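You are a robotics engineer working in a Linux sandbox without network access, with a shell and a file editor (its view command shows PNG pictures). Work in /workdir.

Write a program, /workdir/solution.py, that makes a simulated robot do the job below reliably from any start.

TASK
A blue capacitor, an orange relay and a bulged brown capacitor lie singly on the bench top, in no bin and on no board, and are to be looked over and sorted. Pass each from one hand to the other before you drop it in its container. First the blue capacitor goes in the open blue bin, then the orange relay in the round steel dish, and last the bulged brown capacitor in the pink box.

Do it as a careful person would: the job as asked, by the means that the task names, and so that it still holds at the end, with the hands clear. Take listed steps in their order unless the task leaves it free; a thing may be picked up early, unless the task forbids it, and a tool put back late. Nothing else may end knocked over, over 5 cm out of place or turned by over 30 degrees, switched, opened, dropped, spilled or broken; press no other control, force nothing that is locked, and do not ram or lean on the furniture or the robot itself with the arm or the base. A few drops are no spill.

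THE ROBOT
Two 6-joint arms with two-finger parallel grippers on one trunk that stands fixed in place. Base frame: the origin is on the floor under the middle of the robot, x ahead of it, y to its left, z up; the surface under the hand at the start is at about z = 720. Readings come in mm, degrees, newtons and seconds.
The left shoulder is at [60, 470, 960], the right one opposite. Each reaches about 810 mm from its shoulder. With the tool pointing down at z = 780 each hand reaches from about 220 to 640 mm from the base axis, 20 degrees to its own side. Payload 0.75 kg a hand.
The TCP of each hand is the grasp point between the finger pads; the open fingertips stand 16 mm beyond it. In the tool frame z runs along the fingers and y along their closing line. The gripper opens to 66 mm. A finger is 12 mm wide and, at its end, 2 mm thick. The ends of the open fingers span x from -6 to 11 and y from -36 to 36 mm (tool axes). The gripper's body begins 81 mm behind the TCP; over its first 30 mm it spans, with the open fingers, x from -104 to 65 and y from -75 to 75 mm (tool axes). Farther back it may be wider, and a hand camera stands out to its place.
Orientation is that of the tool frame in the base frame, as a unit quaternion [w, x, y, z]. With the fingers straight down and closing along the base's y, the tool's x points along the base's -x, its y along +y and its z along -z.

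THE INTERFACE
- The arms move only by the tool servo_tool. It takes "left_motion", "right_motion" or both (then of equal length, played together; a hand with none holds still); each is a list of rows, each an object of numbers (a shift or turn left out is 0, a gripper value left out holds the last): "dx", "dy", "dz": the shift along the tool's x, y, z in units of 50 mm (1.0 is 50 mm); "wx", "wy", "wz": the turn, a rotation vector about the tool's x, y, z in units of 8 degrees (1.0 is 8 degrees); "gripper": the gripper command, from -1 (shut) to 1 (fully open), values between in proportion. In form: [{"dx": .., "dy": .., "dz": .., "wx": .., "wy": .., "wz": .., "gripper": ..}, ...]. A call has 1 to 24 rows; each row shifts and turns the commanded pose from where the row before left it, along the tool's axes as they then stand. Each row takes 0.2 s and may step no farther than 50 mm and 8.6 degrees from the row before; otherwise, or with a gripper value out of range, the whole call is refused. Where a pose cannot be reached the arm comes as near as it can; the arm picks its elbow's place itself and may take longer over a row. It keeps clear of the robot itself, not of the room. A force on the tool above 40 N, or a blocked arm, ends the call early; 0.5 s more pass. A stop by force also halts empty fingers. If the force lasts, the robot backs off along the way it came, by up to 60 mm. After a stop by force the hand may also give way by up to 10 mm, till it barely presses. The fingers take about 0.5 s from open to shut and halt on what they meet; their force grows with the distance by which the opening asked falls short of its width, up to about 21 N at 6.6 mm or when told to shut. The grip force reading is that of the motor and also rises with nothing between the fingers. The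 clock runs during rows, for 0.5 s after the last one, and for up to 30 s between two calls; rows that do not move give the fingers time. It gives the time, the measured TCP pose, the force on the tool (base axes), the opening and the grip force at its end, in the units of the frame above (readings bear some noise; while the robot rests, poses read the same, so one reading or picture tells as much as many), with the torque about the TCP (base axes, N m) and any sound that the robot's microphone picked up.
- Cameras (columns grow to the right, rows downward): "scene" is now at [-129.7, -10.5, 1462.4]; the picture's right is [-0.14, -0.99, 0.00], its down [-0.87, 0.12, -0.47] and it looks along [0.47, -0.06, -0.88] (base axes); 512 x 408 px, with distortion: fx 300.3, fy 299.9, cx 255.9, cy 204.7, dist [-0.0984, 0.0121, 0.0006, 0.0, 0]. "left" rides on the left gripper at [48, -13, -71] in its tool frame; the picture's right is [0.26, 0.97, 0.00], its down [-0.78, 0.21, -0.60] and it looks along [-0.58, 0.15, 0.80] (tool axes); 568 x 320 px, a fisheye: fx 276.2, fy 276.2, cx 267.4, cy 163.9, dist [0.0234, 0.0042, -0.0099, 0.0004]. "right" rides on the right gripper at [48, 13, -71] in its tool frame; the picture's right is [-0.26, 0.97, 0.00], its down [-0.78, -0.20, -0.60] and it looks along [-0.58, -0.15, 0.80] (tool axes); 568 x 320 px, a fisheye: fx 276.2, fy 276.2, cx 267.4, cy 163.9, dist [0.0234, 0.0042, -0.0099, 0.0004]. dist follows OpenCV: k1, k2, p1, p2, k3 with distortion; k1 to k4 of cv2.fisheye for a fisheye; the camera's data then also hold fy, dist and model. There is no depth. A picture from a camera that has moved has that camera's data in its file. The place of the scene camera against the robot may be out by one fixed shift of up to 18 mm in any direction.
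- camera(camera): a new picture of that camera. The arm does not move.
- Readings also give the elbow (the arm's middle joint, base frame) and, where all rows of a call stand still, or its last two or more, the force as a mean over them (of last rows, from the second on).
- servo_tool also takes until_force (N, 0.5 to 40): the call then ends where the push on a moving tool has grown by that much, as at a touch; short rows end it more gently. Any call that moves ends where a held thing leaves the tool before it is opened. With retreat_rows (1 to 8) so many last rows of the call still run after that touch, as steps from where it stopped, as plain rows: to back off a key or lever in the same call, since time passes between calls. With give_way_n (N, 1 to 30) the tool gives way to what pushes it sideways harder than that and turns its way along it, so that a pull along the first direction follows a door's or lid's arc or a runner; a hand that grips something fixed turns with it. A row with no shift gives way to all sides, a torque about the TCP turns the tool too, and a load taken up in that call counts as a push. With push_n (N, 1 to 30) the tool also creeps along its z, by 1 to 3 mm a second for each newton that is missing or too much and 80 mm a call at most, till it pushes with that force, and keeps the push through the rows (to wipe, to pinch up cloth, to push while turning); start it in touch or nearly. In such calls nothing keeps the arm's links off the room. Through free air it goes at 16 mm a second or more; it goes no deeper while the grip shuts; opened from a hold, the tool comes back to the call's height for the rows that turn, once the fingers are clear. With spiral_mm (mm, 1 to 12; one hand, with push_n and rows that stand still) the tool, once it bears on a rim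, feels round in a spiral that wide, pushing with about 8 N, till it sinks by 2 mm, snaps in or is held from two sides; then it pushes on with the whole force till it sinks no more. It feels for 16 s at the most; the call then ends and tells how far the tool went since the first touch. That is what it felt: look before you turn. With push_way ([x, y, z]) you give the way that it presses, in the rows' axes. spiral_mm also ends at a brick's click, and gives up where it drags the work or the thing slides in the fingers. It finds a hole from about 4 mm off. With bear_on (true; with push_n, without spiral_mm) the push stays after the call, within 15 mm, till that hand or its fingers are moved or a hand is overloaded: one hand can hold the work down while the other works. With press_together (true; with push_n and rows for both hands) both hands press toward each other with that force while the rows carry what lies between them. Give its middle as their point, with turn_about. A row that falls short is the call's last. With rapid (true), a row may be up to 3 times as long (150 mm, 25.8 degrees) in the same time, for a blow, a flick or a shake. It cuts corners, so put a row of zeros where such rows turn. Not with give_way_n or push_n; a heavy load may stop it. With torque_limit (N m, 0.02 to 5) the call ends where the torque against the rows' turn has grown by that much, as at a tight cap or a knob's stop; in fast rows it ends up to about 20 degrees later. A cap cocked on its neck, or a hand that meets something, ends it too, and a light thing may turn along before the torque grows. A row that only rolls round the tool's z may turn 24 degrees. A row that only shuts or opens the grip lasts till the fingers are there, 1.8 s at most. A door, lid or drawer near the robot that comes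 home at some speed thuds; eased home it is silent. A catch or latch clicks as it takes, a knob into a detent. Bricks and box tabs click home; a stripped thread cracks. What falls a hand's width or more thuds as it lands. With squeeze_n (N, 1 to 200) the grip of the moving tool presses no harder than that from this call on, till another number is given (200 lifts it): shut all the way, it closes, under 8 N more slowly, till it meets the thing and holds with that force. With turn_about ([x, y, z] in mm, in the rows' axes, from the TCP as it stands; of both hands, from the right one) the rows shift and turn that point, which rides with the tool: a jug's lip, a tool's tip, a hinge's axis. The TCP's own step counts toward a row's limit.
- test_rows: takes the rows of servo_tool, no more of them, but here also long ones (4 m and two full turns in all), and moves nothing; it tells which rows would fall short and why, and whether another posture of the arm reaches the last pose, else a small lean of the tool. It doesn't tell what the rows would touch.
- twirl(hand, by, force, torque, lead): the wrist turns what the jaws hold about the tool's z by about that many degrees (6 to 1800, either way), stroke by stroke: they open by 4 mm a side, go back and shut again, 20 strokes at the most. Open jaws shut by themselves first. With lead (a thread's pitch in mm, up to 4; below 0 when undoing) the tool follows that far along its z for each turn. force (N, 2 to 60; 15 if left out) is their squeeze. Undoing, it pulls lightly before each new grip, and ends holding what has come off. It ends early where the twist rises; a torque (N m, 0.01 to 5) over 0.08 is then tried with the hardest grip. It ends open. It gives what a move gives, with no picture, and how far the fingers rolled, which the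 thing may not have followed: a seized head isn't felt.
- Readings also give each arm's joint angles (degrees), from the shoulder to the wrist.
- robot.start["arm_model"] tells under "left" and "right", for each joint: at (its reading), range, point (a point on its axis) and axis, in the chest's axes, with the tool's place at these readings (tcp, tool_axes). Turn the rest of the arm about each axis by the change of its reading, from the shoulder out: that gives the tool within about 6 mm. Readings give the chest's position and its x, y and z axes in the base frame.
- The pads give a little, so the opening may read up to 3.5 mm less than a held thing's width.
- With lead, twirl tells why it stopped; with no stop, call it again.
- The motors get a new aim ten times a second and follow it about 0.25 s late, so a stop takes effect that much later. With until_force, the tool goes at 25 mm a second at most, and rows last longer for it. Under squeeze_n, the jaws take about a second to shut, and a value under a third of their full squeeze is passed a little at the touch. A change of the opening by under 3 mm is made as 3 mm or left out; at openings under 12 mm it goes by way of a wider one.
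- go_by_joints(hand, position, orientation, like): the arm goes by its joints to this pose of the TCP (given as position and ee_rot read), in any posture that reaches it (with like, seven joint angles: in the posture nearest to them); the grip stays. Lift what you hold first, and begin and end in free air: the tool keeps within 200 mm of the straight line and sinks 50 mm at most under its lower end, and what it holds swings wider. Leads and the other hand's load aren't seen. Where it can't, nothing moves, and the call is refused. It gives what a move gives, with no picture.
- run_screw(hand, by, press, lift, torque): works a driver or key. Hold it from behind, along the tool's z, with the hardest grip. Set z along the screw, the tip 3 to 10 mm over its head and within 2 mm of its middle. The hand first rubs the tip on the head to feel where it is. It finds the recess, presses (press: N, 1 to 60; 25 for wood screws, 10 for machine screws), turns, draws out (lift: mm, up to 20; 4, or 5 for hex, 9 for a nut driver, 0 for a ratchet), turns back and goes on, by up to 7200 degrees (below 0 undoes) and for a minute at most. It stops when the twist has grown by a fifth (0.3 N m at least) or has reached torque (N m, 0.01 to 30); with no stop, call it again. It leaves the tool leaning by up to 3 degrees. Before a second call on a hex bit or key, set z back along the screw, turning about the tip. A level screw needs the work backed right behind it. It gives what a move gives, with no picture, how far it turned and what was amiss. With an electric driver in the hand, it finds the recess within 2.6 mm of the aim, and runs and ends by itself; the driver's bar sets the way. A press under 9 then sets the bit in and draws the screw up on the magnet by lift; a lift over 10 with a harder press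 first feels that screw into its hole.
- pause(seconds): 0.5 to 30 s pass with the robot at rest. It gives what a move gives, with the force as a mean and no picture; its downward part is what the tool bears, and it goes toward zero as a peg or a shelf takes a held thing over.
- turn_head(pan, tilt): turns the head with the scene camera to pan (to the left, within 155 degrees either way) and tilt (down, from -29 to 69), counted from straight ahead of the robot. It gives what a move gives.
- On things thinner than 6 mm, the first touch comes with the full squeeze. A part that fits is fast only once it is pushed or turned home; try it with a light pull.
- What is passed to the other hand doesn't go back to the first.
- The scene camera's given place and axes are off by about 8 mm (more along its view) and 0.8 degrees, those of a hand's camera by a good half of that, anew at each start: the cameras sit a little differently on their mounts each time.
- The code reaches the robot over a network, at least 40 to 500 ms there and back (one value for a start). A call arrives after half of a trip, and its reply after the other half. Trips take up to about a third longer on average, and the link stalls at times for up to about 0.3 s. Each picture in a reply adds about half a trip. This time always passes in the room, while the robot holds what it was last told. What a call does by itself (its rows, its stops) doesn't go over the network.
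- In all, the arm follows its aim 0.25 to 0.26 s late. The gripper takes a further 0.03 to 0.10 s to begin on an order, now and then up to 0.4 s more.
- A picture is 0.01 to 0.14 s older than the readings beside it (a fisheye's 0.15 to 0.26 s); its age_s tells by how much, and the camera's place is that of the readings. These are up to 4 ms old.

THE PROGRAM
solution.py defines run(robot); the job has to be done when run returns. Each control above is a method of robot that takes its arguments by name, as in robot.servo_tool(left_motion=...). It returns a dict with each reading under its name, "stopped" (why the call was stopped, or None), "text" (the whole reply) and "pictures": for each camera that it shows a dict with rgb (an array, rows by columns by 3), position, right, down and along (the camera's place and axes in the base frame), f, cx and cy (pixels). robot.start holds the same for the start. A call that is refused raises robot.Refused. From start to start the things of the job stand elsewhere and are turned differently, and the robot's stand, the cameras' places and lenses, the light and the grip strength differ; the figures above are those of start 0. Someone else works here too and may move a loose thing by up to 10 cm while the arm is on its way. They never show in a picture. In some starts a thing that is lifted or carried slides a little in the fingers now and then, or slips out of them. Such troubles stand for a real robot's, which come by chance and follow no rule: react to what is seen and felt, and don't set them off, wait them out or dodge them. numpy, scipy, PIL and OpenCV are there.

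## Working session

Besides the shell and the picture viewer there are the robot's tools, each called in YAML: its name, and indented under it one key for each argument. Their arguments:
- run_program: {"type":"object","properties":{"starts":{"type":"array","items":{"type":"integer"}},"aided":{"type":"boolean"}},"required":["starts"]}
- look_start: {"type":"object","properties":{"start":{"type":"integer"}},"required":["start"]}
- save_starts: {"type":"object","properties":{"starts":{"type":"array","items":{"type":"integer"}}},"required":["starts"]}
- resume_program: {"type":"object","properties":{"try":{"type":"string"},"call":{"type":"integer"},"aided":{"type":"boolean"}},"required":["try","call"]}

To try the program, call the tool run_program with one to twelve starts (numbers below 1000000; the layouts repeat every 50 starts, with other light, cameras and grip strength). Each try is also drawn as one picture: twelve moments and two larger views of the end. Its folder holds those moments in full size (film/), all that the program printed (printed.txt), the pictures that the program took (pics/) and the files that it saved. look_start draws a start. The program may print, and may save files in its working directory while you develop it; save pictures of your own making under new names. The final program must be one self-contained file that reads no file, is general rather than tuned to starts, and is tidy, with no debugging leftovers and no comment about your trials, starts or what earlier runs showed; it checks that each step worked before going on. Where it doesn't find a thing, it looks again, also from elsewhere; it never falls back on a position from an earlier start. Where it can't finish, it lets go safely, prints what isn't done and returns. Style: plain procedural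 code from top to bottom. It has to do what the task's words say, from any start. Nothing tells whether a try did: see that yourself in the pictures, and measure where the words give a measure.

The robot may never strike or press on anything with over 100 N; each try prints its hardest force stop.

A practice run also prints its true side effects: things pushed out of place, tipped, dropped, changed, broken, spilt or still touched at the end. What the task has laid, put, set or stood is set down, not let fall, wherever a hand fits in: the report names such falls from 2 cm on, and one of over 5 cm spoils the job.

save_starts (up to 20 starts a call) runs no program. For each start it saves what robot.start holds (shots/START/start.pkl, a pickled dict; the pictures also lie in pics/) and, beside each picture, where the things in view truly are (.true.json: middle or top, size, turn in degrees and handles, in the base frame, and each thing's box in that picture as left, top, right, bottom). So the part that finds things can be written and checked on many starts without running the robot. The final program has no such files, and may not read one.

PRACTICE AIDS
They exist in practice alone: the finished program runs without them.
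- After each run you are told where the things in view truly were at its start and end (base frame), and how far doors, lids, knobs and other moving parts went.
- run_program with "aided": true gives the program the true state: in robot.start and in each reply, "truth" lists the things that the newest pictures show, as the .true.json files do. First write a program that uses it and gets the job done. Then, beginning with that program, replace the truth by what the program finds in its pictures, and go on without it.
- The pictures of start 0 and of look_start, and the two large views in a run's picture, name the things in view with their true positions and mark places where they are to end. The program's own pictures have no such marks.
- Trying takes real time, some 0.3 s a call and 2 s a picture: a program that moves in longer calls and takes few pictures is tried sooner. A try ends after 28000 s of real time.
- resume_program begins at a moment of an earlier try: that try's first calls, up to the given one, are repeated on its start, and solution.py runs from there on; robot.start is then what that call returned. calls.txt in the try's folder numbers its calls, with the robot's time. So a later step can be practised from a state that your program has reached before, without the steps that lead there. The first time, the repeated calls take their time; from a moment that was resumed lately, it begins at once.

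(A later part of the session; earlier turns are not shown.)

run_program:
  starts: [3,13]

```text
start 3: the program ran to its end; ended at 329 s after 215 calls; force stops 1, the hardest at 40 N; side effects: none; picture: runs/011_start3/film.png
truly, at the start (base frame, mm): blue capacitor middle [326.0, -110.0, 729.0], turned -90.0 degrees; blue parts bin middle [341.0, 186.0, 745.0], turned -110.0 degrees; orange relay middle [370.0, -56.0, 727.0], turned -60.0 degrees; steel dish middle [471.0, -65.0, 745.0], turned -6.0 degrees; bulged brown capacitor middle [306.0, 0.0, 729.0], turned -90.0 degrees; pink antistatic box middle [424.0, -191.0, 745.0], turned 178.0 degrees; parts scale tare button middle [554.0, 185.0, 739.0], slid to -0.0 (shut 0.0, open 2.0); board brush middle [560.0, 80.0, 736.0], turned 0.0 degrees; flux remover spray button middle [670.0, 85.0, 862.0], slid to -0.0 (shut 0.0, open 3.0); job card middle [590.0, -80.0, 720.0], turned -93.0 degrees; sponge middle [580.0, -260.0, 736.0]; flux remover can middle [670.0, 85.0, 785.0], turned -90.0 degrees; parts scale middle [640.0, 240.0, 729.0], turned -90.0 degrees
truly, at the end (base frame, mm): blue capacitor middle [339.0, 197.0, 733.0], turned -44.0 degrees; blue parts bin middle [341.0, 186.0, 745.0], turned -110.0 degrees; orange relay middle [472.0, -64.0, 731.0], turned -34.0 degrees; steel dish middle [471.0, -65.0, 745.0], turned -6.0 degrees; bulged brown capacitor middle [306.0, 0.0, 729.0], turned -90.0 degrees; pink antistatic box middle [424.0, -191.0, 745.0], turned 178.0 degrees; blue wiping cloth middle [482.0, -642.0, 801.0], its own corners [[360.0, -516.0, 801.0], [355.0, -755.0, 802.0], [597.0, -762.0, 801.0], [601.0, -523.0, 801.0]], 100% lying open; sponge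 middle [580.0, -260.0, 736.0]; red control board middle [575.0, 560.0, 727.0], turned -90.0 degrees; parts scale middle [640.0, 240.0, 729.0], turned -90.0 degrees; top cabinet drawer middle [474.0, -640.0, 670.0], slid to 0.0 (shut 0.0, open 420.0); board brush middle [560.0, 80.0, 736.0], turned 0.0 degrees
truly, parts that move: parts scale tare button slides from 0 (shut) to 2 (open) mm: -0 at the start, -0 to -0 on the way, -0 at the end; flux remover spray button slides from 0 (shut) to 3 (open) mm: -0 at the start, -0 to -0 on the way, -0 at the end; green start button slides from 0 (shut) to 3 (open) mm: -0 at the start, -0 to -0 on the way, -0 at the end; top cabinet drawer slides from 0 (shut) to 420 (open) mm: 0 at the start, 0 to 0 on the way, 0 at the end; print button slides from 0 (shut) to 3 (open) mm: -0 at the start, -0 to -0 on the way, -0 at the end; label printer switch turns from 0 (shut) to 60 (open) degrees: 0 at the start, 0 to 0 on the way, 0 at the end; label printer lid turns from 0 (shut) to 100 (open) degrees: -0 at the start, -0 to -0 on the way, -0 at the end
The blue capacitor is in the blue bin.
The orange relay is in the steel dish.
FAILED hover ['left', 'brown capacitor'] 111
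FAILED pick ['left', 'brown capacitor'] 111
FAILED hover ['right', 'brown capacitor'] 117
FAILED hover ['right', 'brown capacitor'] 123
FAILED hover ['right', 'brown capacitor'] 129
FAILED hover ['right', 'brown capacitor'] 135
FAILED hover ['right', 'brown capacitor'] 141
FAILED hover ['right', 'brown capacitor'] 147
FAILED hover ['right', 'brown capacitor'] 153
STOP 173 ['sort_part', 'pick', 'descend', 'settle', 'move'] stopped in row 2 (left hand): the force on the tool passed its limit at 40 N (the readings are from after the 
FAILED move ['left'] 173
FAILED settle ['left'] 173
FAILED descend ['left', 'brown capacitor'] 173
FAILED settle ['left'] 185
FAILED descend ['left', 'brown capacitor'] 185
FAILED settle ['left'] 197
FAILED descend ['left', 'brown capacitor'] 197
FAILED settle ['left'] 211
FAILED descend ['left', 'brown capacitor'] 211
FAILED pick ['left', 'brown capacitor'] 213
Not done: the brown capacitor is not known to be in the pink box.
calls 215 t 328.4

start 13: the program ran to its end; ended at 357 s after 212 calls; force stops 0; side effects: none; picture: runs/011_start13/film.png
truly, at the start (base frame, mm): blue capacitor middle [276.0, -160.0, 729.0], turned -90.0 degrees; blue parts bin middle [331.0, 114.0, 745.0], turned 174.0 degrees; orange relay middle [320.0, -106.0, 727.0], turned -60.0 degrees; steel dish middle [444.0, -81.0, 745.0], turned -97.0 degrees; bulged brown capacitor middle [256.0, -50.0, 729.0], turned -90.0 degrees; pink antistatic box middle [356.0, -249.0, 745.0], turned -170.0 degrees; sponge middle [530.0, -310.0, 736.0]; job card middle [540.0, -130.0, 720.0], turned -93.0 degrees; flux remover spray button middle [620.0, 35.0, 862.0], slid to -0.0 (shut 0.0, open 3.0); board brush middle [510.0, 30.0,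 736.0], turned 0.0 degrees; parts scale tare button middle [504.0, 135.0, 739.0], slid to -0.0 (shut 0.0, open 2.0); blue ink pad middle [640.0, -185.0, 726.0], turned -90.0 degrees; flux remover can middle [620.0, 35.0, 785.0], turned -90.0 degrees; print button middle [700.0, -93.0, 784.0], slid to -0.0 (shut 0.0, open 3.0); tub lid middle [700.0, -310.0, 776.0], turned -90.0 degrees
truly, at the end (base frame, mm): blue capacitor middle [332.0, -35.0, 729.0], turned 54.0 degrees; blue parts bin middle [331.0, 114.0, 745.0], turned 174.0 degrees; orange relay middle [320.0, -106.0, 727.0], turned -60.0 degrees; steel dish middle [462.0, -93.0, 745.0], turned -93.0 degrees; bulged brown capacitor middle [256.0, -50.0, 729.0], turned -90.0 degrees; pink antistatic box middle [356.0, -249.0, 745.0], turned -170.0 degrees; board brush middle [510.0, 30.0, 736.0], turned 0.0 degrees; job card middle [540.0, -130.0, 720.0], turned -93.0 degrees; parts scale tare button middle [504.0, 135.0, 739.0], slid to -0.0 (shut 0.0, open 2.0); flux remover can middle [620.0, 35.0, 785.0], turned -90.0 degrees; blue capacitor middle [537.0, 485.0, 742.0], turned -90.0 degrees; sponge middle [530.0, -310.0, 736.0]; blue ink pad middle [640.0, -185.0, 726.0], turned -90.0 degrees; parts scale middle [590.0, 190.0, 729.0], turned -90.0 degrees; red control board middle [525.0, 510.0, 727.0], turned -90.0 degrees; print button middle [700.0, -93.0, 784.0], slid to -0.0 (shut 0.0, open 3.0)
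truly, parts that move: flux remover spray button slides from 0 (shut) to 3 (open) mm: -0 at the start, -0 to -0 on the way, -0 at the end; parts scale tare button slides from 0 (shut) to 2 (open) mm: -0 at the start, -0 to -0 on the way, -0 at the end; print button slides from 0 (shut) to 3 (open) mm: -0 at the start, -0 to -0 on the way, -0 at the end; green start button slides from 0 (shut) to 3 (open) mm: -0 at the start, -0 to -0 on the way, -0 at the end; board tester switch turns from 0 (shut) to 60 (open) degrees: 0 at the start, 0 to 0 on the way, 0 at the end; label printer switch turns from 0 (shut) to 60 (open) degrees: 0 at the start, 0 to 0 on the way, 0 at the end; label printer lid turns from 0 (shut) to 100 (open) degrees: -0 at the start, -0 to -0 on the way, -0 at the end
ver ['right', 'blue capacitor'] 37
FAILED find_held ['blue capacitor'] 68
FAILED reach_in ['left', 'blue capacitor'] 68
FAILED find_held ['blue capacitor'] 72
FAILED reach_in ['left', 'blue capacitor'] 72
FAILED find_held ['blue capacitor'] 75
FAILED reach_in ['left', 'blue capacitor'] 75
FAILED hand_over ['right', 'blue capacitor'] 76
FAILED find_held ['blue capacitor'] 104
FAILED reach_in ['left', 'blue capacitor'] 104
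FAILED find_held ['blue capacitor'] 109
FAILED reach_in ['left', 'blue capacitor'] 109
FAILED find_held ['blue capacitor'] 114
FAILED reach_in ['left', 'blue capacitor'] 114
FAILED hand_over ['right', 'blue capacitor'] 115
FAILED find_held ['blue capacitor'] 146
FAILED reach_in ['left', 'blue capacitor'] 146
FAILED find_held ['blue capacitor'] 149
FAILED reach_in ['left', 'blue capacitor'] 149
FAILED find_held ['blue capacitor'] 152
FAILED reach_in ['left', 'blue capacitor'] 152
FAILED hand_over ['right', 'blue capacitor'] 153
FAILED find_held ['blue capacitor'] 183
FAILED reach_in ['left', 'blue capacitor'] 183
FAILED find_held ['blue capacitor'] 186
FAILED reach_in ['left', 'blue capacitor'] 186
FAILED find_held ['blue capacitor'] 189
FAILED reach_in ['left', 'blue capacitor'] 189
FAILED hand_over ['right', 'blue capacitor'] 190
Traceback (most recent call last):
  File "solution.py", line 1107, in run
    _run(_tap(robot))
    ~~~~^^^^^^^^^^^^^
  File "solution.py", line 1056, in run
    while jobs and sort_part(*jobs[0]):
                   ~~~~~~~~~^^^^^^^^^^
  File "solution.py", line 1095, in g
    r = f(*a, **k)
  File "solution.py", line 1016, in sort_part
    grasp = pick(hand, name)
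  File "solution.py", line 1095, in g
    r = f(*a, **k)
  File "solution.py", line 834, in pick
    grasp = straddle(hand, name, choose_grasp)
  File "solution.py", line 821, in straddle
    if descend(hand, name, grasp):
       ~~~~~~~^^^^^^^^^^^^^^^^^^^
  File "solution.py", line 1095, in g
    r = f(*a, **k)
  File "solution.py", line 791, in descend
    part = find_part(look(hand), name)
  File "solution.py", line 1095, in g
    r = f(*a, **k)
  File "solution.py", line 626, in find_part
    sight = fit_resting(view, shape, patch, FLOOR_Z if within else BENCH_Z)
  File "solution.py", line 603, in fit_resting
    height_doubt = min(4, 4 * (120 / np.linalg.norm(place - view["eye"])) ** 1.5)
                                                    ~~~~~~^~~~~~~~~~~~~
TypeError: unsupported operand type(s) for -: 'NoneType' and 'float'
calls 212 t 356.1
```

```bash
cd /workdir; ls; ls runs 2>/dev/null; cat build.sh; wc -l src/*.py
```

```text
__pycache__
build.sh
old
pics
runs
shots
solution.py
src
start0
tmp
003_start0
004_start3
005_start3
006_start3
007_start3
008_start3
009_start3
010_start3
011_start13
011_start3
#!/bin/sh
cd /workdir
cat src/a_base.py src/b_camera.py src/c_find.py src/d_job.py > src/_all.py
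if [ "$1" = debug ]; then cat src/_all.py src/z_debug.py > solution.py; else cp src/_all.py solution.py; fi
python -m py_compile solution.py
 1061 src/_all.py
  259 src/a_base.py
  147 src/b_camera.py
  248 src/c_find.py
  407 src/d_job.py
   23 src/dbg.py
   51 src/z_debug.py
 2196 total
```

```bash
cd /workdir; cat src/a_base.py src/b_camera.py
```

```text
"""Sorts three parts into their containers, passing each from one hand to the other on the way.

Lengths are in mm and places in the base frame unless a comment says otherwise.
A pose is a place and a matrix whose columns are the axes.
"""
from itertools import product

import cv2
import numpy as np
from scipy.ndimage import map_coordinates
from scipy.optimize import least_squares
from scipy.spatial.transform import Rotation

JOBS = (("blue capacitor", "blue bin"), ("orange relay", "steel dish"), ("brown capacitor", "pink box"))

UP = np.array([0.0, 0.0, 1.0])
BENCH_Z, FLOOR_Z, RIM_Z = 720.0, 724.0, 770.0
TRAVEL_Z, PASSING_Z, SURVEY_Z = 825.0, 870.0, 935.0
MIDDLE = np.array([335.0, 0.0, BENCH_Z + 10])    # where both hands reach well
PLATFORM = (180.0, 833.0)                        # the front and the top of the robot's own base
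WORK_AREA = np.array([[150.0, -480.0], [640.0, 480.0]])

HANDS = ("left", "right")
OTHER = {"left": "right", "right": "left"}
SIDE = {"left": 1.0, "right": -1.0}
UPPER_ARM, FOREARM, TOOL_LENGTH = 305.9, 300.0, 199.7
WIDE = 66.0
TIP = np.array([2.5, 0.0, 15.5])    # midway between the fingertips, in the tool frame

# For waist, lean, elbow bend, forearm roll, wrist pitch and tool roll: the range that is used,
# half the dead band that friction gives the joint, and how far it sags.
JOINT_RANGE = np.radians([[-130, 130], [-60, 79.5], [28, 150], [-165, 165], [12, 120], [-165, 165]])
JOINT_PLAY = np.radians([0.12, 0.95, 0.45, 0.10, 0.25, 0.15])
JOINT_SAG = np.radians([0.0, 1.3, 0.4, 0.0, 0.0, 0.0])

# A finger in the tool frame, y counted from its pad: the edges that its camera sees against
# the room, and its cross sections as z, least x, greatest x and thickness.
FINGER_EDGES = np.array([[[13.35, 10.96, -6.22], [8.81, 2.02, 15.56]],
                         [[6.03, -0.07, 15.33], [1.55, -0.15, 15.16]],
                         [[-1.72, 0.11, 12.44], [-14.93, 3.75, -24.22]]])
FINGER_SECTIONS = np.array([[15.5, -1, 9, 2], [-6, -8.5, 13.5, 11], [-28, -17, 19, 21],
                            [-40, -20, 27, 28], [-55, -20, 32, 30], [-80, -22, 24, 32]])

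state = {}


# ---------------------------------------------------------------- geometry

def unit(vector):
    vector = np.asarray(vector, float)
    return vector / np.linalg.norm(vector, axis=-1, keepdims=True)


def turn(rotvec):
    return Rotation.from_rotvec(rotvec).as_matrix()


def turn_between(start, end):
    """The rotation vector from one frame to another, in the first one's axes."""
    return Rotation.from_matrix(start.T @ end).as_rotvec()


def heading(angle):
    return np.array([np.cos(angle), np.sin(angle), 0.0])


def at_height(place, z):
    return np.array([place[0], place[1], z])


def apart(one, other):
    """The distance between two places as seen from above."""
    return np.linalg.norm(one[:2] - other[:2])


def circle(radius, count=32):
    angles = np.arange(count) * 2 * np.pi / count
    return radius * np.c_[np.cos(angles), np.sin(angles)]


def rectangle(length, width):
    return np.array([[-1, -1], [1, -1], [1, 1], [-1, 1]]) * [length / 2, width / 2]


def tool_axes(along, closing):
    """The tool frame with its fingers along one direction, closing as near as can be along the other."""
    z = unit(along)
    y = unit(closing - z * (z @ closing))
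    return np.column_stack([np.cross(y, z), y, z])


def facing(angle):
    """The tool frame that points down, with its camera looking toward this heading."""
    return tool_axes(-UP, heading(angle + np.pi / 2))


def finger_points(width, spacing=4.0):
    """Points on the corners and backs of each of the two fingers, in the tool frame."""
    z = np.arange(FINGER_SECTIONS[-1, 0], TIP[2] + spacing, spacing).clip(max=TIP[2])
    low, high, thick = (np.interp(z, FINGER_SECTIONS[::-1, 0], FINGER_SECTIONS[::-1, k]) for k in (1, 2, 3))
    corners = (low, 0 * z), (high, 0 * z), (low, thick), (high, thick), ((low + high) / 2, thick)
    finger = np.vstack([np.c_[x, y + width / 2, z] for x, y in corners])
    return np.array([finger, finger * [1, -1, 1]])


# ---------------------------------------------------------------- the arms

def tool_pose(hand):
    """Where the readings put the middle of the fingertips, and the tool's axes."""
    reading = state["reading"]
    w, x, y, z = reading[hand + "_ee_rot"]
    axes = Rotation.from_quat([x, y, z, w]).as_matrix()
    return reading[hand + "_position"] + axes @ TIP, axes


def opening(hand):
    return state["reading"][hand + "_opening"]


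def forward(hand, angles):
    upper = turn(angles[0] * UP) @ turn([0, angles[1], 0])
    fore = upper @ turn([0, angles[2], 0])
    axes = fore @ Rotation.from_euler("ZYZ", angles[3:]).as_matrix()
    wrist = state["shoulder"][hand] + UPPER_ARM * upper[:, 2] + FOREARM * fore[:, 2]
    return wrist + axes @ (TIP + TOOL_LENGTH * UP), axes


def posture(hand, tip, axes):
    """The joint angles, elbow up, that put the fingertips at this pose."""
    wrist = tip - axes @ (TIP + TOOL_LENGTH * UP) - state["shoulder"][hand]
    span = np.linalg.norm(wrist)
    bend = np.arccos(np.clip((span ** 2 - UPPER_ARM ** 2 - FOREARM ** 2) / (2 * UPPER_ARM * FOREARM), -1, 1))
    lean = np.arccos(wrist[2] / span) - np.arctan2(FOREARM * np.sin(bend), UPPER_ARM + FOREARM * np.cos(bend))
    waist = np.arctan2(wrist[1], wrist[0])
    fore = turn(waist * UP) @ turn([0, lean + bend, 0])
    return np.r_[waist, lean, bend, Rotation.from_matrix(fore.T @ axes).as_euler("ZYZ")]


def reachable(hand, tip, axes, slack=0.0):
    angles = posture(hand, tip, axes)
    return bool(np.all((angles > JOINT_RANGE[:, 0] - slack) & (angles < JOINT_RANGE[:, 1] + slack)))


def leaned_to_reach(hand, tips, axes, most=30):
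    """The axes leaned outward by as little as lets the hand reach all these places, or None."""
    outward = unit(at_height(tips[0] - state["shoulder"][hand], 0))
    for degrees in range(0, most + 1, 3):
        leaned = turn(np.cross(outward, UP) * np.radians(degrees)) @ axes
        if all(reachable(hand, tip, leaned) for tip in tips):
            return leaned
    return None


def route(hand, start, end, stride):
    """Poses along a straight line, turning the way the joints would, so that none runs into its stop."""
    first, last = posture(hand, *start), posture(hand, *end)
    count = int(max(1, np.ceil(np.linalg.norm(end[0] - start[0]) / stride)))
    while True:
        poses = [(start[0] + share * (end[0] - start[0]), forward(hand, first + share * (last - first))[1])
                 for share in np.linspace(0, 1, count + 1)]
        if max(np.linalg.norm(turn_between(a[1], b[1])) for a, b in zip(poses, poses[1:])) < np.radians(8):
            return poses
        count += 1


def row_between(start, end):
    shift = start[1].T @ (end[0] - end[1] @ TIP - start[0]) + TIP
    values = np.r_[shift / 50, np.degrees(turn_between(start[1], end[1])) / 8]
    return dict(zip(("dx", "dy", "dz", "wx", "wy", "wz"), map(float, values)))


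def servo(hand, rows):
    """Plays the rows; tells whether they ran to their end."""
    state["reading"] = state["robot"].servo_tool(**{hand + "_motion": rows})
    if state["reading"]["stopped"]:
        state["aim"][hand] = tool_pose(hand)
    return not state["reading"]["stopped"]


def joint_lag(hand):
    """How far each joint rests from its command."""
    lag = posture(hand, *tool_pose(hand)) - posture(hand, *state["aim"][hand])
    return np.clip(lag, JOINT_SAG - np.radians(3), JOINT_SAG + np.radians(3))


def move(hand, tip, axes, stride=35.0):
    """One straight move, aimed beyond the goal by what sag and friction will hold each joint back."""
    if not reachable(hand, tip, axes, slack=np.radians(8)):
        return False
    before, goal = (posture(hand, *pose) for pose in route(hand, tool_pose(hand), (tip, axes), 40)[-2:])
    way = np.sign(goal - before) * (np.abs(goal - before) > np.radians(0.08))
    aim = forward(hand, goal - np.where(way != 0, state["sag"][hand] - way * JOINT_PLAY, joint_lag(hand)))
    poses = route(hand, state["aim"][hand], aim, stride) + [aim]
    rows = [row_between(start, end) for start, end in zip(poses, poses[1:])]
    if not all(servo(hand, rows[first:first + 24]) for first in range(0, len(rows), 24)):
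        return False
    state["aim"][hand] = aim
    sag = np.where(way != 0, joint_lag(hand) + way * JOINT_PLAY, state["sag"][hand])
    state["sag"][hand] = np.clip(sag, JOINT_SAG - np.radians(1.8), JOINT_SAG + np.radians(1.8))
    return True


def settle(hand, tip, axes, within=1.5, stride=35.0, tries=4):
    """Moves until the readings put the fingertips at the goal; fails if something holds them off it."""
    for _ in range(tries):
        if not move(hand, tip, axes, stride):
            return False
        if np.linalg.norm(tool_pose(hand)[0] - tip) < within:
            break
    return np.linalg.norm(tool_pose(hand)[0] - tip) < within + 4


def rise(hand):
    """Draws the hand back along its fingers until they are well above the containers."""
    tip, axes = tool_pose(hand)
    if tip[2] > TRAVEL_Z - 15:
        return True
    clear = tip + axes[:, 2] * (TRAVEL_Z - tip[2]) / min(axes[2, 2], -0.7)
    return move(hand, clear, axes, stride=20.0)


def travel(hand, tip, axes):
    """Crosses over the containers to a pose above them."""
    if not rise(hand):
        return False
    if apart(tip, tool_pose(hand)[0]) > 40 and tip[2] < TRAVEL_Z - 15:
        above = tip + axes[:, 2] * (TRAVEL_Z - tip[2]) / axes[2, 2]
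        return move(hand, above, axes) and move(hand, tip, axes)
    return move(hand, tip, axes)


def park_pose(hand):
    return np.array([300.0, 370 * SIDE[hand], SURVEY_Z]), facing(0)


def park(hand):
    """Takes the hand aside, the last of the way by its joints, which makes its command known exactly."""
    tip, axes = park_pose(hand)
    if np.linalg.norm(tool_pose(hand)[0] - tip) < 30:
        return
    travel(hand, tip, axes)
    aim = forward(hand, posture(hand, tip, axes) - JOINT_SAG)
    x, y, z, w = Rotation.from_matrix(aim[1]).as_quat().tolist()
    try:
        state["reading"] = state["robot"].go_by_joints(
            hand=hand, position=(aim[0] - aim[1] @ TIP).tolist(), orientation=[w, x, y, z])
    except state["robot"].Refused:
        return
    state["aim"][hand] = tool_pose(hand) if state["reading"]["stopped"] else aim
    state["sag"][hand] = JOINT_SAG.copy()


def grip(hand, width):
    servo(hand, [{"gripper": float(np.clip(2 * width / WIDE - 1, -1, 1))}])


def holding(hand):
    """Whether fingers that were told to shut are kept apart by a part."""
    return 9 < opening(hand) < 40


# ---------------------------------------------------------------- the hand cameras

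def project(view, points):
    """The pixels at which a view shows these points."""
    x, y, z = np.moveaxis((points - view["eye"]) @ view["axes"], -1, 0)
    radius = np.hypot(x, y) + 1e-9
    angle = np.minimum(np.arctan2(radius, z), 1.4)
    scale = angle * np.polyval([*view["dist"][::-1], 1], angle ** 2) / radius
    return np.stack([view["cx"] + view["f"] * x * scale, view["cy"] + view["fy"] * y * scale], -1)


def on_level(view, pixel, z):
    """The place at this height that a pixel shows, or None if it looks too far up for that."""
    matrix = np.array([[view["f"], 0, view["cx"]], [0, view["fy"], view["cy"]], [0, 0, 1.0]])
    flat = cv2.fisheye.undistortPoints(np.reshape(pixel, (1, 1, 2)), matrix, np.array(view["dist"], float))
    line = unit(view["axes"] @ np.r_[flat[0, 0], 1])
    return view["eye"] + line * (z - view["eye"][2]) / line[2] if line[2] < -0.55 else None


def sample(image, pixels, outside="nearest"):
    return map_coordinates(image.astype(np.float32, copy=False), [pixels[..., 1], pixels[..., 0]],
                           order=1, mode=outside)


def level_grid(low, high, cell, z):
    x, y = np.meshgrid(np.arange(low[0], high[0], cell), np.arange(low[1], high[1], cell))
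    return np.stack([x, y, np.full_like(x, z)], -1)


def disc(diameter):
    size = int(diameter) // 2 * 2 + 1
    return cv2.getStructuringElement(cv2.MORPH_ELLIPSE, (size, size))


def camera_pose(picture):
    axes = np.column_stack([picture["right"], picture["down"], picture["along"]])
    return np.array(picture["position"], float), Rotation.from_matrix(axes).as_matrix()


def finger_outline(width, slide=0.0):
    """Points along the outline of both fingers in the tool frame, slid along it by a share of each edge."""
    points = []
    for side in (-1, 1):
        for (start, end), count in zip(FINGER_EDGES, (14, 5, 14)):
            edge = np.linspace(start, end, count) - side * slide * (end - start)
            points.append((edge + [0, width / 2, 0]) * [1, side, 1])
    return np.vstack(points)


def measure_mount(hand, picture):
    """Finds where the camera truly sits on the hand, by fitting the outline of the dark fingers."""
    tip, axes = tool_pose(hand)
    eye, eye_axes = camera_pose(picture)
    given, given_axes = axes.T @ (eye - tip) + TIP, axes.T @ eye_axes
    points = finger_outline(opening(hand))

    def mount(change):
        return given + change[:3], turn(np.radians(change[3:])) @ given_axes

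    def pixels(change, which=points):
        return project(dict(picture, eye=mount(change)[0], axes=mount(change)[1]), which)

    along = unit(pixels(np.zeros(6), finger_outline(opening(hand), 0.01)) - pixels(np.zeros(6)))
    outward = np.c_[along[:, 1], -along[:, 0]]
    light = cv2.GaussianBlur(picture["rgb"].max(2).astype(np.float32), (0, 0), 0.7)
    shifts = np.stack(np.meshgrid(*[np.arange(-16.0, 16.1)] * 3), -1).reshape(-1, 3)
    tried = pixels(np.zeros(6), points - shifts[:, None])
    level = np.log(light + 25)
    contrast = np.clip(sample(level, tried + 3 * outward) - sample(level, tried - 3 * outward), -1, 0.8)
    change = np.r_[shifts[contrast.mean(1).argmax()], 0, 0, 0]
    for reach in (5, 3, 2):
        edge, found = nearest_edges(-light, pixels(change), outward, reach, 14)
        change = least_squares(
            lambda c: np.r_[((pixels(c) - edge) * outward).sum(1)[found], c * [0.05, 0.05, 0.05, 1, 1, 1]],
            change, loss="soft_l1", f_scale=0.5).x
    share = np.mean(found & (np.abs(((pixels(change) - edge) * outward).sum(1)) < 1))
    if share > state["mount"].get(hand, {"share": -1})["share"]:
        state["mount"][hand] = dict(share=share, pose=mount(change))


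def nearest_edges(image, pixels, outward, reach, least):
    """Where the image falls off to its background on short lines through these pixels, and whether it does."""
    steps = np.arange(-reach, reach + 0.01, 0.25)
    way = outward[:, None]
    lines = pixels[:, None] + steps[:, None] * way
    fall = sample(image, lines - way) - sample(image, lines + way)
    best = (fall - 0.6 * np.maximum(sample(image, lines + 3 * way), 0)).argmax(1)
    each = np.arange(len(best))
    return lines[each, best], (fall[each, best] > least) & (best > 0) & (best < len(steps) - 1)


def measure_mat(view):
    """The commonest hue on the bench in front of the robot, which is that of the mat."""
    pixels = project(view, level_grid((280.0, -250.0), (500.0, 300.0), 10, BENCH_Z))
    pixels = pixels[sample(view["clear"], pixels, "constant") > 0.99]
    hues = np.c_[sample(view["red"], pixels), sample(view["blue"], pixels)]
    alike = np.linalg.norm(hues[:, None] - hues, axis=-1) < 0.04
    return np.median(hues[alike[alike.sum(1).argmax()]], 0)


def make_view(hand, picture):
    """Adds to a picture its camera's pose, where it is clear of the fingers, and its colours against the mat's."""
    tip, axes = tool_pose(hand)
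    mount, mount_axes = state["mount"][hand]["pose"]
    view = dict(picture, eye=tip + axes @ (mount - TIP), axes=axes @ mount_axes)
    rgb = picture["rgb"].astype(np.float32)
    level = np.log(cv2.GaussianBlur(rgb, (0, 0), 1.0) + 4)
    fingers = np.zeros(rgb.shape[:2], np.uint8)
    for finger in finger_points(opening(hand)):
        pixels = project(view, tip + (finger - TIP) @ axes.T)
        cv2.fillConvexPoly(fingers, cv2.convexHull(pixels.astype(np.int32)), 1)
    view.update(red=level[..., 0] - level[..., 1], blue=level[..., 2] - level[..., 1],
                free=fingers == 0, clear=(fingers == 0) & (level.max(2) > np.log(45)))
    if hand not in state["mat"]:
        state["mat"][hand] = measure_mat(view)
    red, blue = state["mat"][hand]
    view["red"] -= red
    view["blue"] -= blue
    view["mat"] = view["clear"] & (np.hypot(view["red"], view["blue"]) < 0.08)
    mat_levels = rgb[..., 1][view["mat"] & (rgb[..., 1] > 70)]
    brightness = np.median(mat_levels) if axes[2, 2] < -0.5 and len(mat_levels) > 5000 else 150.0
    view["light"] = cv2.GaussianBlur(rgb, (0, 0), 0.7) / np.float32(brightness * np.exp([red, 0, blue]))
    return view


def look(hand):
    picture = state["robot"].camera(camera=hand)["pictures"][hand]
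    if hand not in state["mat"]:
        measure_mount(hand, picture)
    return make_view(hand, picture)


def coloured(view, name):
    """The pixels that have the hue of a thing; red and blue are log ratios to green, counted from the mat's."""
    red, blue = view["red"], view["blue"]
    if name == "blue bin":
        return (blue + 0.75 * red > 0.1) & (blue > 0.1) & (red < 0.12)
    if name == "pink box":
        return (red > 0.27) & (blue > -0.12)
    if name == "steel dish":
        return (red - 0.5 * blue > 0.06) & (red < 0.27) & (blue > -0.2) & (blue < 0.04) & (view["light"][..., 1] < 1.3)
    if name == "blue capacitor":
        return (red < -0.13) & (blue + 0.75 * red < 0.08) & (view["light"][..., 2] > 0.35)
    least = 0.33 if name == "orange relay" else 0.2
    return (red > least) & (blue < -0.5 * least) & (blue > -3 * red)
```

```bash
cd /workdir; cat src/c_find.py
```

```text
# ---------------------------------------------------------------- finding the containers

# The rim, the turn after which it looks the same, and how much outer wall shows the container's
# own colour: the dish's only mirrors the mat.
CONTAINERS = {"blue bin": dict(rim=rectangle(210, 150), period=180, wall=50),
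              "steel dish": dict(rim=circle(45.5), period=1, wall=0),
              "pink box": dict(rim=rectangle(100, 100), period=90, wall=50)}
CELL = 2.0


def rim_of(name, yaw):
    return CONTAINERS[name]["rim"] @ turn(yaw * UP)[:2, :2].T


def container_template(name, yaw, to_eye):
    """Weights for a container's silhouette on the level of its rim, and against a band round it."""
    rim = rim_of(name, yaw)
    shrink = to_eye[2] / (to_eye[2] + CONTAINERS[name]["wall"])
    corners = np.vstack([rim, to_eye[:2] + (0.93 * rim - to_eye[:2]) * shrink]) / CELL
    half = int(np.abs(corners).max()) + 7
    inside = np.zeros((2 * half + 1, 2 * half + 1), np.uint8)
    cv2.fillConvexPoly(inside, cv2.convexHull(np.int32((corners + half) * 16)), 1, shift=4)
    band = cv2.dilate(inside, disc(11)) - inside
    return np.float32(inside / inside.sum() - band / band.sum()) / 2


def find_container(view, name):
    """The best match for a container in a view, near where it was last seen, or None."""
    known = state["containers"].get(name)
    low, high = WORK_AREA if known is None else known["place"][:2] + [[-130.0], [130.0]]
    grid = level_grid(low - 120, high + 120, CELL, RIM_Z)
    allowed = ((grid[..., :2] > low) & (grid[..., :2] < high)).all(-1)
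    telling = view["clear"] & ~(coloured(view, "blue capacitor") | coloured(view, "orange relay"))
    evidence = sample(telling * (2.0 * coloured(view, name) - 1), project(view, grid), "constant")
    to_eye = (view["eye"][2] - RIM_Z) * UP
    evidence *= np.linalg.norm(grid - view["eye"], axis=-1) < 2 * to_eye[2]
    yaws = np.radians(np.arange(0, CONTAINERS[name]["period"], 15))
    for spread in (12, 6, 0):
        matches = []
        for yaw in yaws:
            scores = np.where(allowed, cv2.filter2D(evidence, -1, container_template(name, yaw, to_eye)), -1)
            matches.append((scores.max(), scores.argmax(), yaw))
        score, index, yaw = max(matches)
        place = grid.reshape(-1, 3)[index]
        to_eye = view["eye"] - place
        yaws = yaw + np.radians([-spread, -spread / 2, 0, spread / 2, spread] if len(yaws) > 1 else [0])
    seen = cv2.filter2D(np.abs(evidence), -1, np.abs(container_template(name, yaw, to_eye))).flat[index]
    least = 0.25 if known and apart(place, known["place"]) < 25 else 0.5
    return dict(place=place, yaw=yaw, score=score, seen=seen) if score > max(least, 0.7 * seen) else None


def outside_rim(name, points):
    """How far points lie outside a container's rim as seen from above; less than zero inside it."""
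    known = state["containers"][name]
    rim = rim_of(name, known["yaw"])
    middles = (rim + np.roll(rim, 1, 0)) / 2
    return ((points[..., :2] - known["place"][:2]) @ unit(middles).T - np.linalg.norm(middles, axis=1)).max(-1)


def container_at(place):
    return next((name for name in state["containers"] if outside_rim(name, place) < 0), None)


# ---------------------------------------------------------------- finding the parts

def solid(ring, length, order, size, period, dark_end=False):
    """A part's coloured body at rest: a prism whose length and ring lie along the axes in this order.

    Its size is that of the whole part, pins and all; it looks the same after turning by its period.
    """
    count = len(ring)
    low, high = (np.c_[np.full(count, end), ring][:, np.argsort(order)] for end in (-length / 2, length / 2))
    following = np.roll(np.arange(count), -1)
    edges, faces = [], []
    for k, n in enumerate(following):
        edges += [(low[k], low[n]), (high[k], high[n]), (low[n], high[n])]
        faces += [(k, count), (k, count + 1), (k, n)]
    middles = np.vstack([(low + high + low[following] + high[following]) / 4, low.mean(0), high.mean(0)])
    return dict(size=np.array(size, float), period=period, edges=np.array(edges), faces=np.array(faces),
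                middles=middles, coloured=np.r_[np.ones(count + 1, bool), not dark_end])


# The ways in which each part can rest, the likeliest first; and the mix of red, green and blue that
# is strong on it, with the range of that strength on the bench.
CAPACITOR = (solid(circle(8.9), 23.7, (0, 1, 2), (28, 18, 18), 180),
             solid(circle(8.9), 23.7, (2, 0, 1), (18, 18, 28), 1))
RELAY = (solid(rectangle(29, 15), 19.4, (0, 1, 2), (24, 29, 15), 360, dark_end=True),
         solid(rectangle(29, 15), 19.4, (2, 1, 0), (15, 29, 24), 180),
         solid(rectangle(29, 15), 19.4, (0, 2, 1), (24, 15, 29), 360, dark_end=True))
PARTS = {"blue capacitor": dict(rests=CAPACITOR, mix=(-1, 1, 0), strength=(0.08, 1.0)),
         "orange relay": dict(rests=RELAY, mix=(1, 0, -1.24), strength=(0.65, 3.0)),
         "brown capacitor": dict(rests=CAPACITOR, mix=(1, 0, -1.24), strength=(0.1, 0.65))}
WAYS = circle(1, 36)


def patches(view, name, distance, striped=False):
    """The patches with a part's hue, and with its white stripe if that is to count.

    Each has a convex outline, the strength of its colour and an image that is about 1 on it.
    """
    strength = view["light"] @ np.float32(PARTS[name]["mix"])
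    scale = view["f"] / distance
    seeds = np.where(coloured(view, name) & view["free"] & (strength > 0.06), strength, np.float32(0))
    seeds = cv2.morphologyEx(seeds, cv2.MORPH_OPEN, np.ones((2, 2)))
    seeds = np.uint8(seeds > 0.3 * cv2.dilate(seeds, np.ones((int(16 * scale) + 1,) * 2)))
    count, labels, stats, _ = cv2.connectedComponentsWithStats(cv2.morphologyEx(seeds, cv2.MORPH_CLOSE, disc(11 * scale)))
    for label in range(1, count):
        core = seeds * (labels == label)
        if not (25 < stats[label, cv2.CC_STAT_AREA] / scale ** 2 < 2000 and core.any()):
            continue
        level = np.percentile(strength[core > 0], 60)
        image = np.clip(strength / level, -0.5, 1)
        near = cv2.dilate(core, disc(5))
        if striped:
            near = cv2.dilate(core, disc(18 * scale)) * ((near > 0) | (view["red"] < 0.22))
            pale = view["light"][..., 0] / np.percentile(view["light"][..., 0][near > 0], 60)
            image = np.maximum(image, np.clip((pale - 1.15) / 0.25, 0, 1)) * near
            image = cv2.morphologyEx(image, cv2.MORPH_CLOSE, disc(2 + 2 * scale))
        pieces = cv2.connectedComponents(near * view["free"] * (image > 0.35))[1]
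        shares = np.bincount(pieces[core > 0], minlength=pieces.max() + 1) / core.sum()
        body = cv2.findNonZero(np.uint8((shares[pieces] > 0.08) & (pieces > 0)))
        if body is not None:
            yield dict(hull=cv2.convexHull(body)[:, 0].astype(float), level=level, image=image)


def changed(part, change):
    return dict(part, place=part["place"] + change[:3], axes=turn(np.radians(change[3:])) @ part["axes"])


def part_pixels(view, part, points):
    return project(view, part["place"] + points @ part["axes"].T)


def bounding_edges(view, part):
    """The edges round the coloured faces that a view shows of a part, and the middle of the face inside each."""
    shape = part["shape"]
    eye = part["axes"].T @ (view["eye"] - part["place"])
    shown = (shape["coloured"] & (((eye - shape["middles"]) * shape["middles"]).sum(1) > 0))[shape["faces"]]
    bounding = shown.sum(1) == 1
    return shape["edges"][bounding], shape["middles"][shape["faces"][bounding][shown[bounding]]]


def hull_misfit(view, part, hull):
    """How much farther the part's colour should reach than a patch does, in each direction."""
    corners = bounding_edges(view, part)[0].reshape(-1, 3)
    pixels = part_pixels(view, part, np.vstack([corners, np.zeros(3)]))
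    return (pixels @ WAYS.T).max(0) - (hull @ WAYS.T).max(0)


def outline(view, part):
    """Points round a part's colour, in its own frame, and the way out in the picture at each."""
    points = []
    for (start, end), middle in zip(*bounding_edges(view, part)):
        count = max(1, round(np.linalg.norm(end - start) / 1.5))
        for share in (np.arange(count) + 0.5) / count:
            point = start + share * (end - start)
            points.append((point, point + 0.01 * (end - start), point + 0.01 * (middle - point)))
    points = np.reshape(points, (-1, 3, 3))
    pixels, ahead, inside = np.moveaxis(part_pixels(view, part, points), 1, 0)
    outward = unit(ahead - pixels)[:, ::-1] * [1, -1]
    return points[:, 0], -outward * np.sign(((inside - pixels) * outward).sum(1))[:, None]


def fit_part(view, part, patch, doubt):
    """Moves a part onto a patch, then onto the edges there; doubt is how far it may be off (mm, degrees)."""
    doubt = np.array(doubt, float)
    change = least_squares(lambda c: np.r_[hull_misfit(view, changed(part, c), patch["hull"]), 3 * c / doubt],
                           np.zeros(6), x_scale=doubt).x

    def pixels(c):
        return part_pixels(view, changed(part, c), points)

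    for reach in (3, 2):
        points, outward = outline(view, changed(part, change))
        edge, found = nearest_edges(patch["image"], pixels(change), outward, reach, 0.12)
        change = least_squares(lambda c: np.r_[((pixels(c) - edge) * outward).sum(1)[found], 2 * c / doubt],
                               change, loss="cauchy", f_scale=0.35 * reach, x_scale=doubt).x
    fitted = changed(part, change)
    close = found & (np.abs(((pixels(change) - edge) * outward).sum(1)) < 1.5)
    misfit = np.sqrt(np.mean(hull_misfit(view, fitted, patch["hull"]) ** 2))
    return dict(fitted, share=close.sum() / max(1, len(close)),
                misfit=misfit * np.linalg.norm(fitted["place"] - view["eye"]) / view["f"])


def fit_resting(view, shape, patch, floor):
    """Fits a part that rests on a level in one way, at whichever turn suits the patch."""
    middle = (patch["hull"].min(0) + patch["hull"].max(0)) / 2
    place = on_level(view, middle, floor + shape["size"][2] / 2)

    def width_misfit(part):
        misfit = hull_misfit(view, part, patch["hull"])
        return np.linalg.norm(misfit + np.roll(misfit, len(WAYS) // 2))

    turns = [dict(shape=shape, place=place, axes=turn(yaw * UP)) for yaw in np.radians(np.arange(0, shape["period"], 10))]
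    height_doubt = min(4, 4 * (120 / np.linalg.norm(place - view["eye"])) ** 1.5)
    return fit_part(view, min(turns, key=width_misfit), patch, (20, 20, height_doubt, 0.1, 0.1, 20))


def on_mat(view, place):
    """Whether the mat lies round a place, as it doesn't round the parts on a circuit board."""
    pixels = project(view, at_height(place, BENCH_Z) + np.c_[circle(30), np.zeros(32)])
    return sample(view["mat"], pixels, "constant").sum() > 0.4 * sample(view["clear"], pixels, "constant").sum()


def find_part(view, name):
    """The likeliest sight of a part that rests on the mat or in a container, or None."""
    known = state["parts"].get(name)
    least, most = PARTS[name]["strength"]
    sights = []
    for patch in patches(view, name, view["eye"][2] - BENCH_Z, PARTS[name]["rests"] is CAPACITOR):
        place = on_level(view, patch["hull"].mean(0), BENCH_Z + 9)
        if place is None or not least < patch["level"] < most:
            continue
        within = container_at(place)
        if not within and not (on_mat(view, place) and np.all((place[:2] > WORK_AREA[0]) & (place[:2] < WORK_AREA[1]))):
            continue
        for rank, shape in enumerate(PARTS[name]["rests"]):
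            sight = fit_resting(view, shape, patch, FLOOR_Z if within else BENCH_Z)
            away = apart(sight["place"], known["place"]) if known else 0
            sight.update(level=patch["level"], score=sight["share"] - sight["misfit"] / 4 - 0.25 * (rank > 0) - away / 500)
            if sight["misfit"] < 3.5 and sight["share"] > 0.35 and abs(sight["place"][2] - place[2]) < 20:
                sights.append(sight)
    return max(sights, key=lambda sight: sight["score"], default=None)


def find_held(view, name, expected):
    """A part in the other hand, close to where it is expected, or None."""
    distance = np.linalg.norm(expected["place"] - view["eye"])
    pixel = project(view, expected["place"])
    sights = [fit_part(view, expected, patch, (10, 10, 10, 3, 4, 3)) for patch in patches(view, name, distance)
              if np.linalg.norm(patch["hull"].mean(0) - pixel) < 35 * view["f"] / distance]
    sights = [sight for sight in sights
              if sight["misfit"] < 3.5 and np.linalg.norm(sight["place"] - expected["place"]) < 35]
    return min(sights, key=lambda sight: sight["misfit"], default=None)


def note_things(view):
    """Remembers all that a view shows, and gives their names."""
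    names = []
    for kind, finder, things in (("containers", find_container, CONTAINERS), ("parts", find_part, PARTS)):
        for name in things:
            sight = finder(view, name)
            if sight:
                state[kind][name] = sight
                names.append(name)
    return names
```

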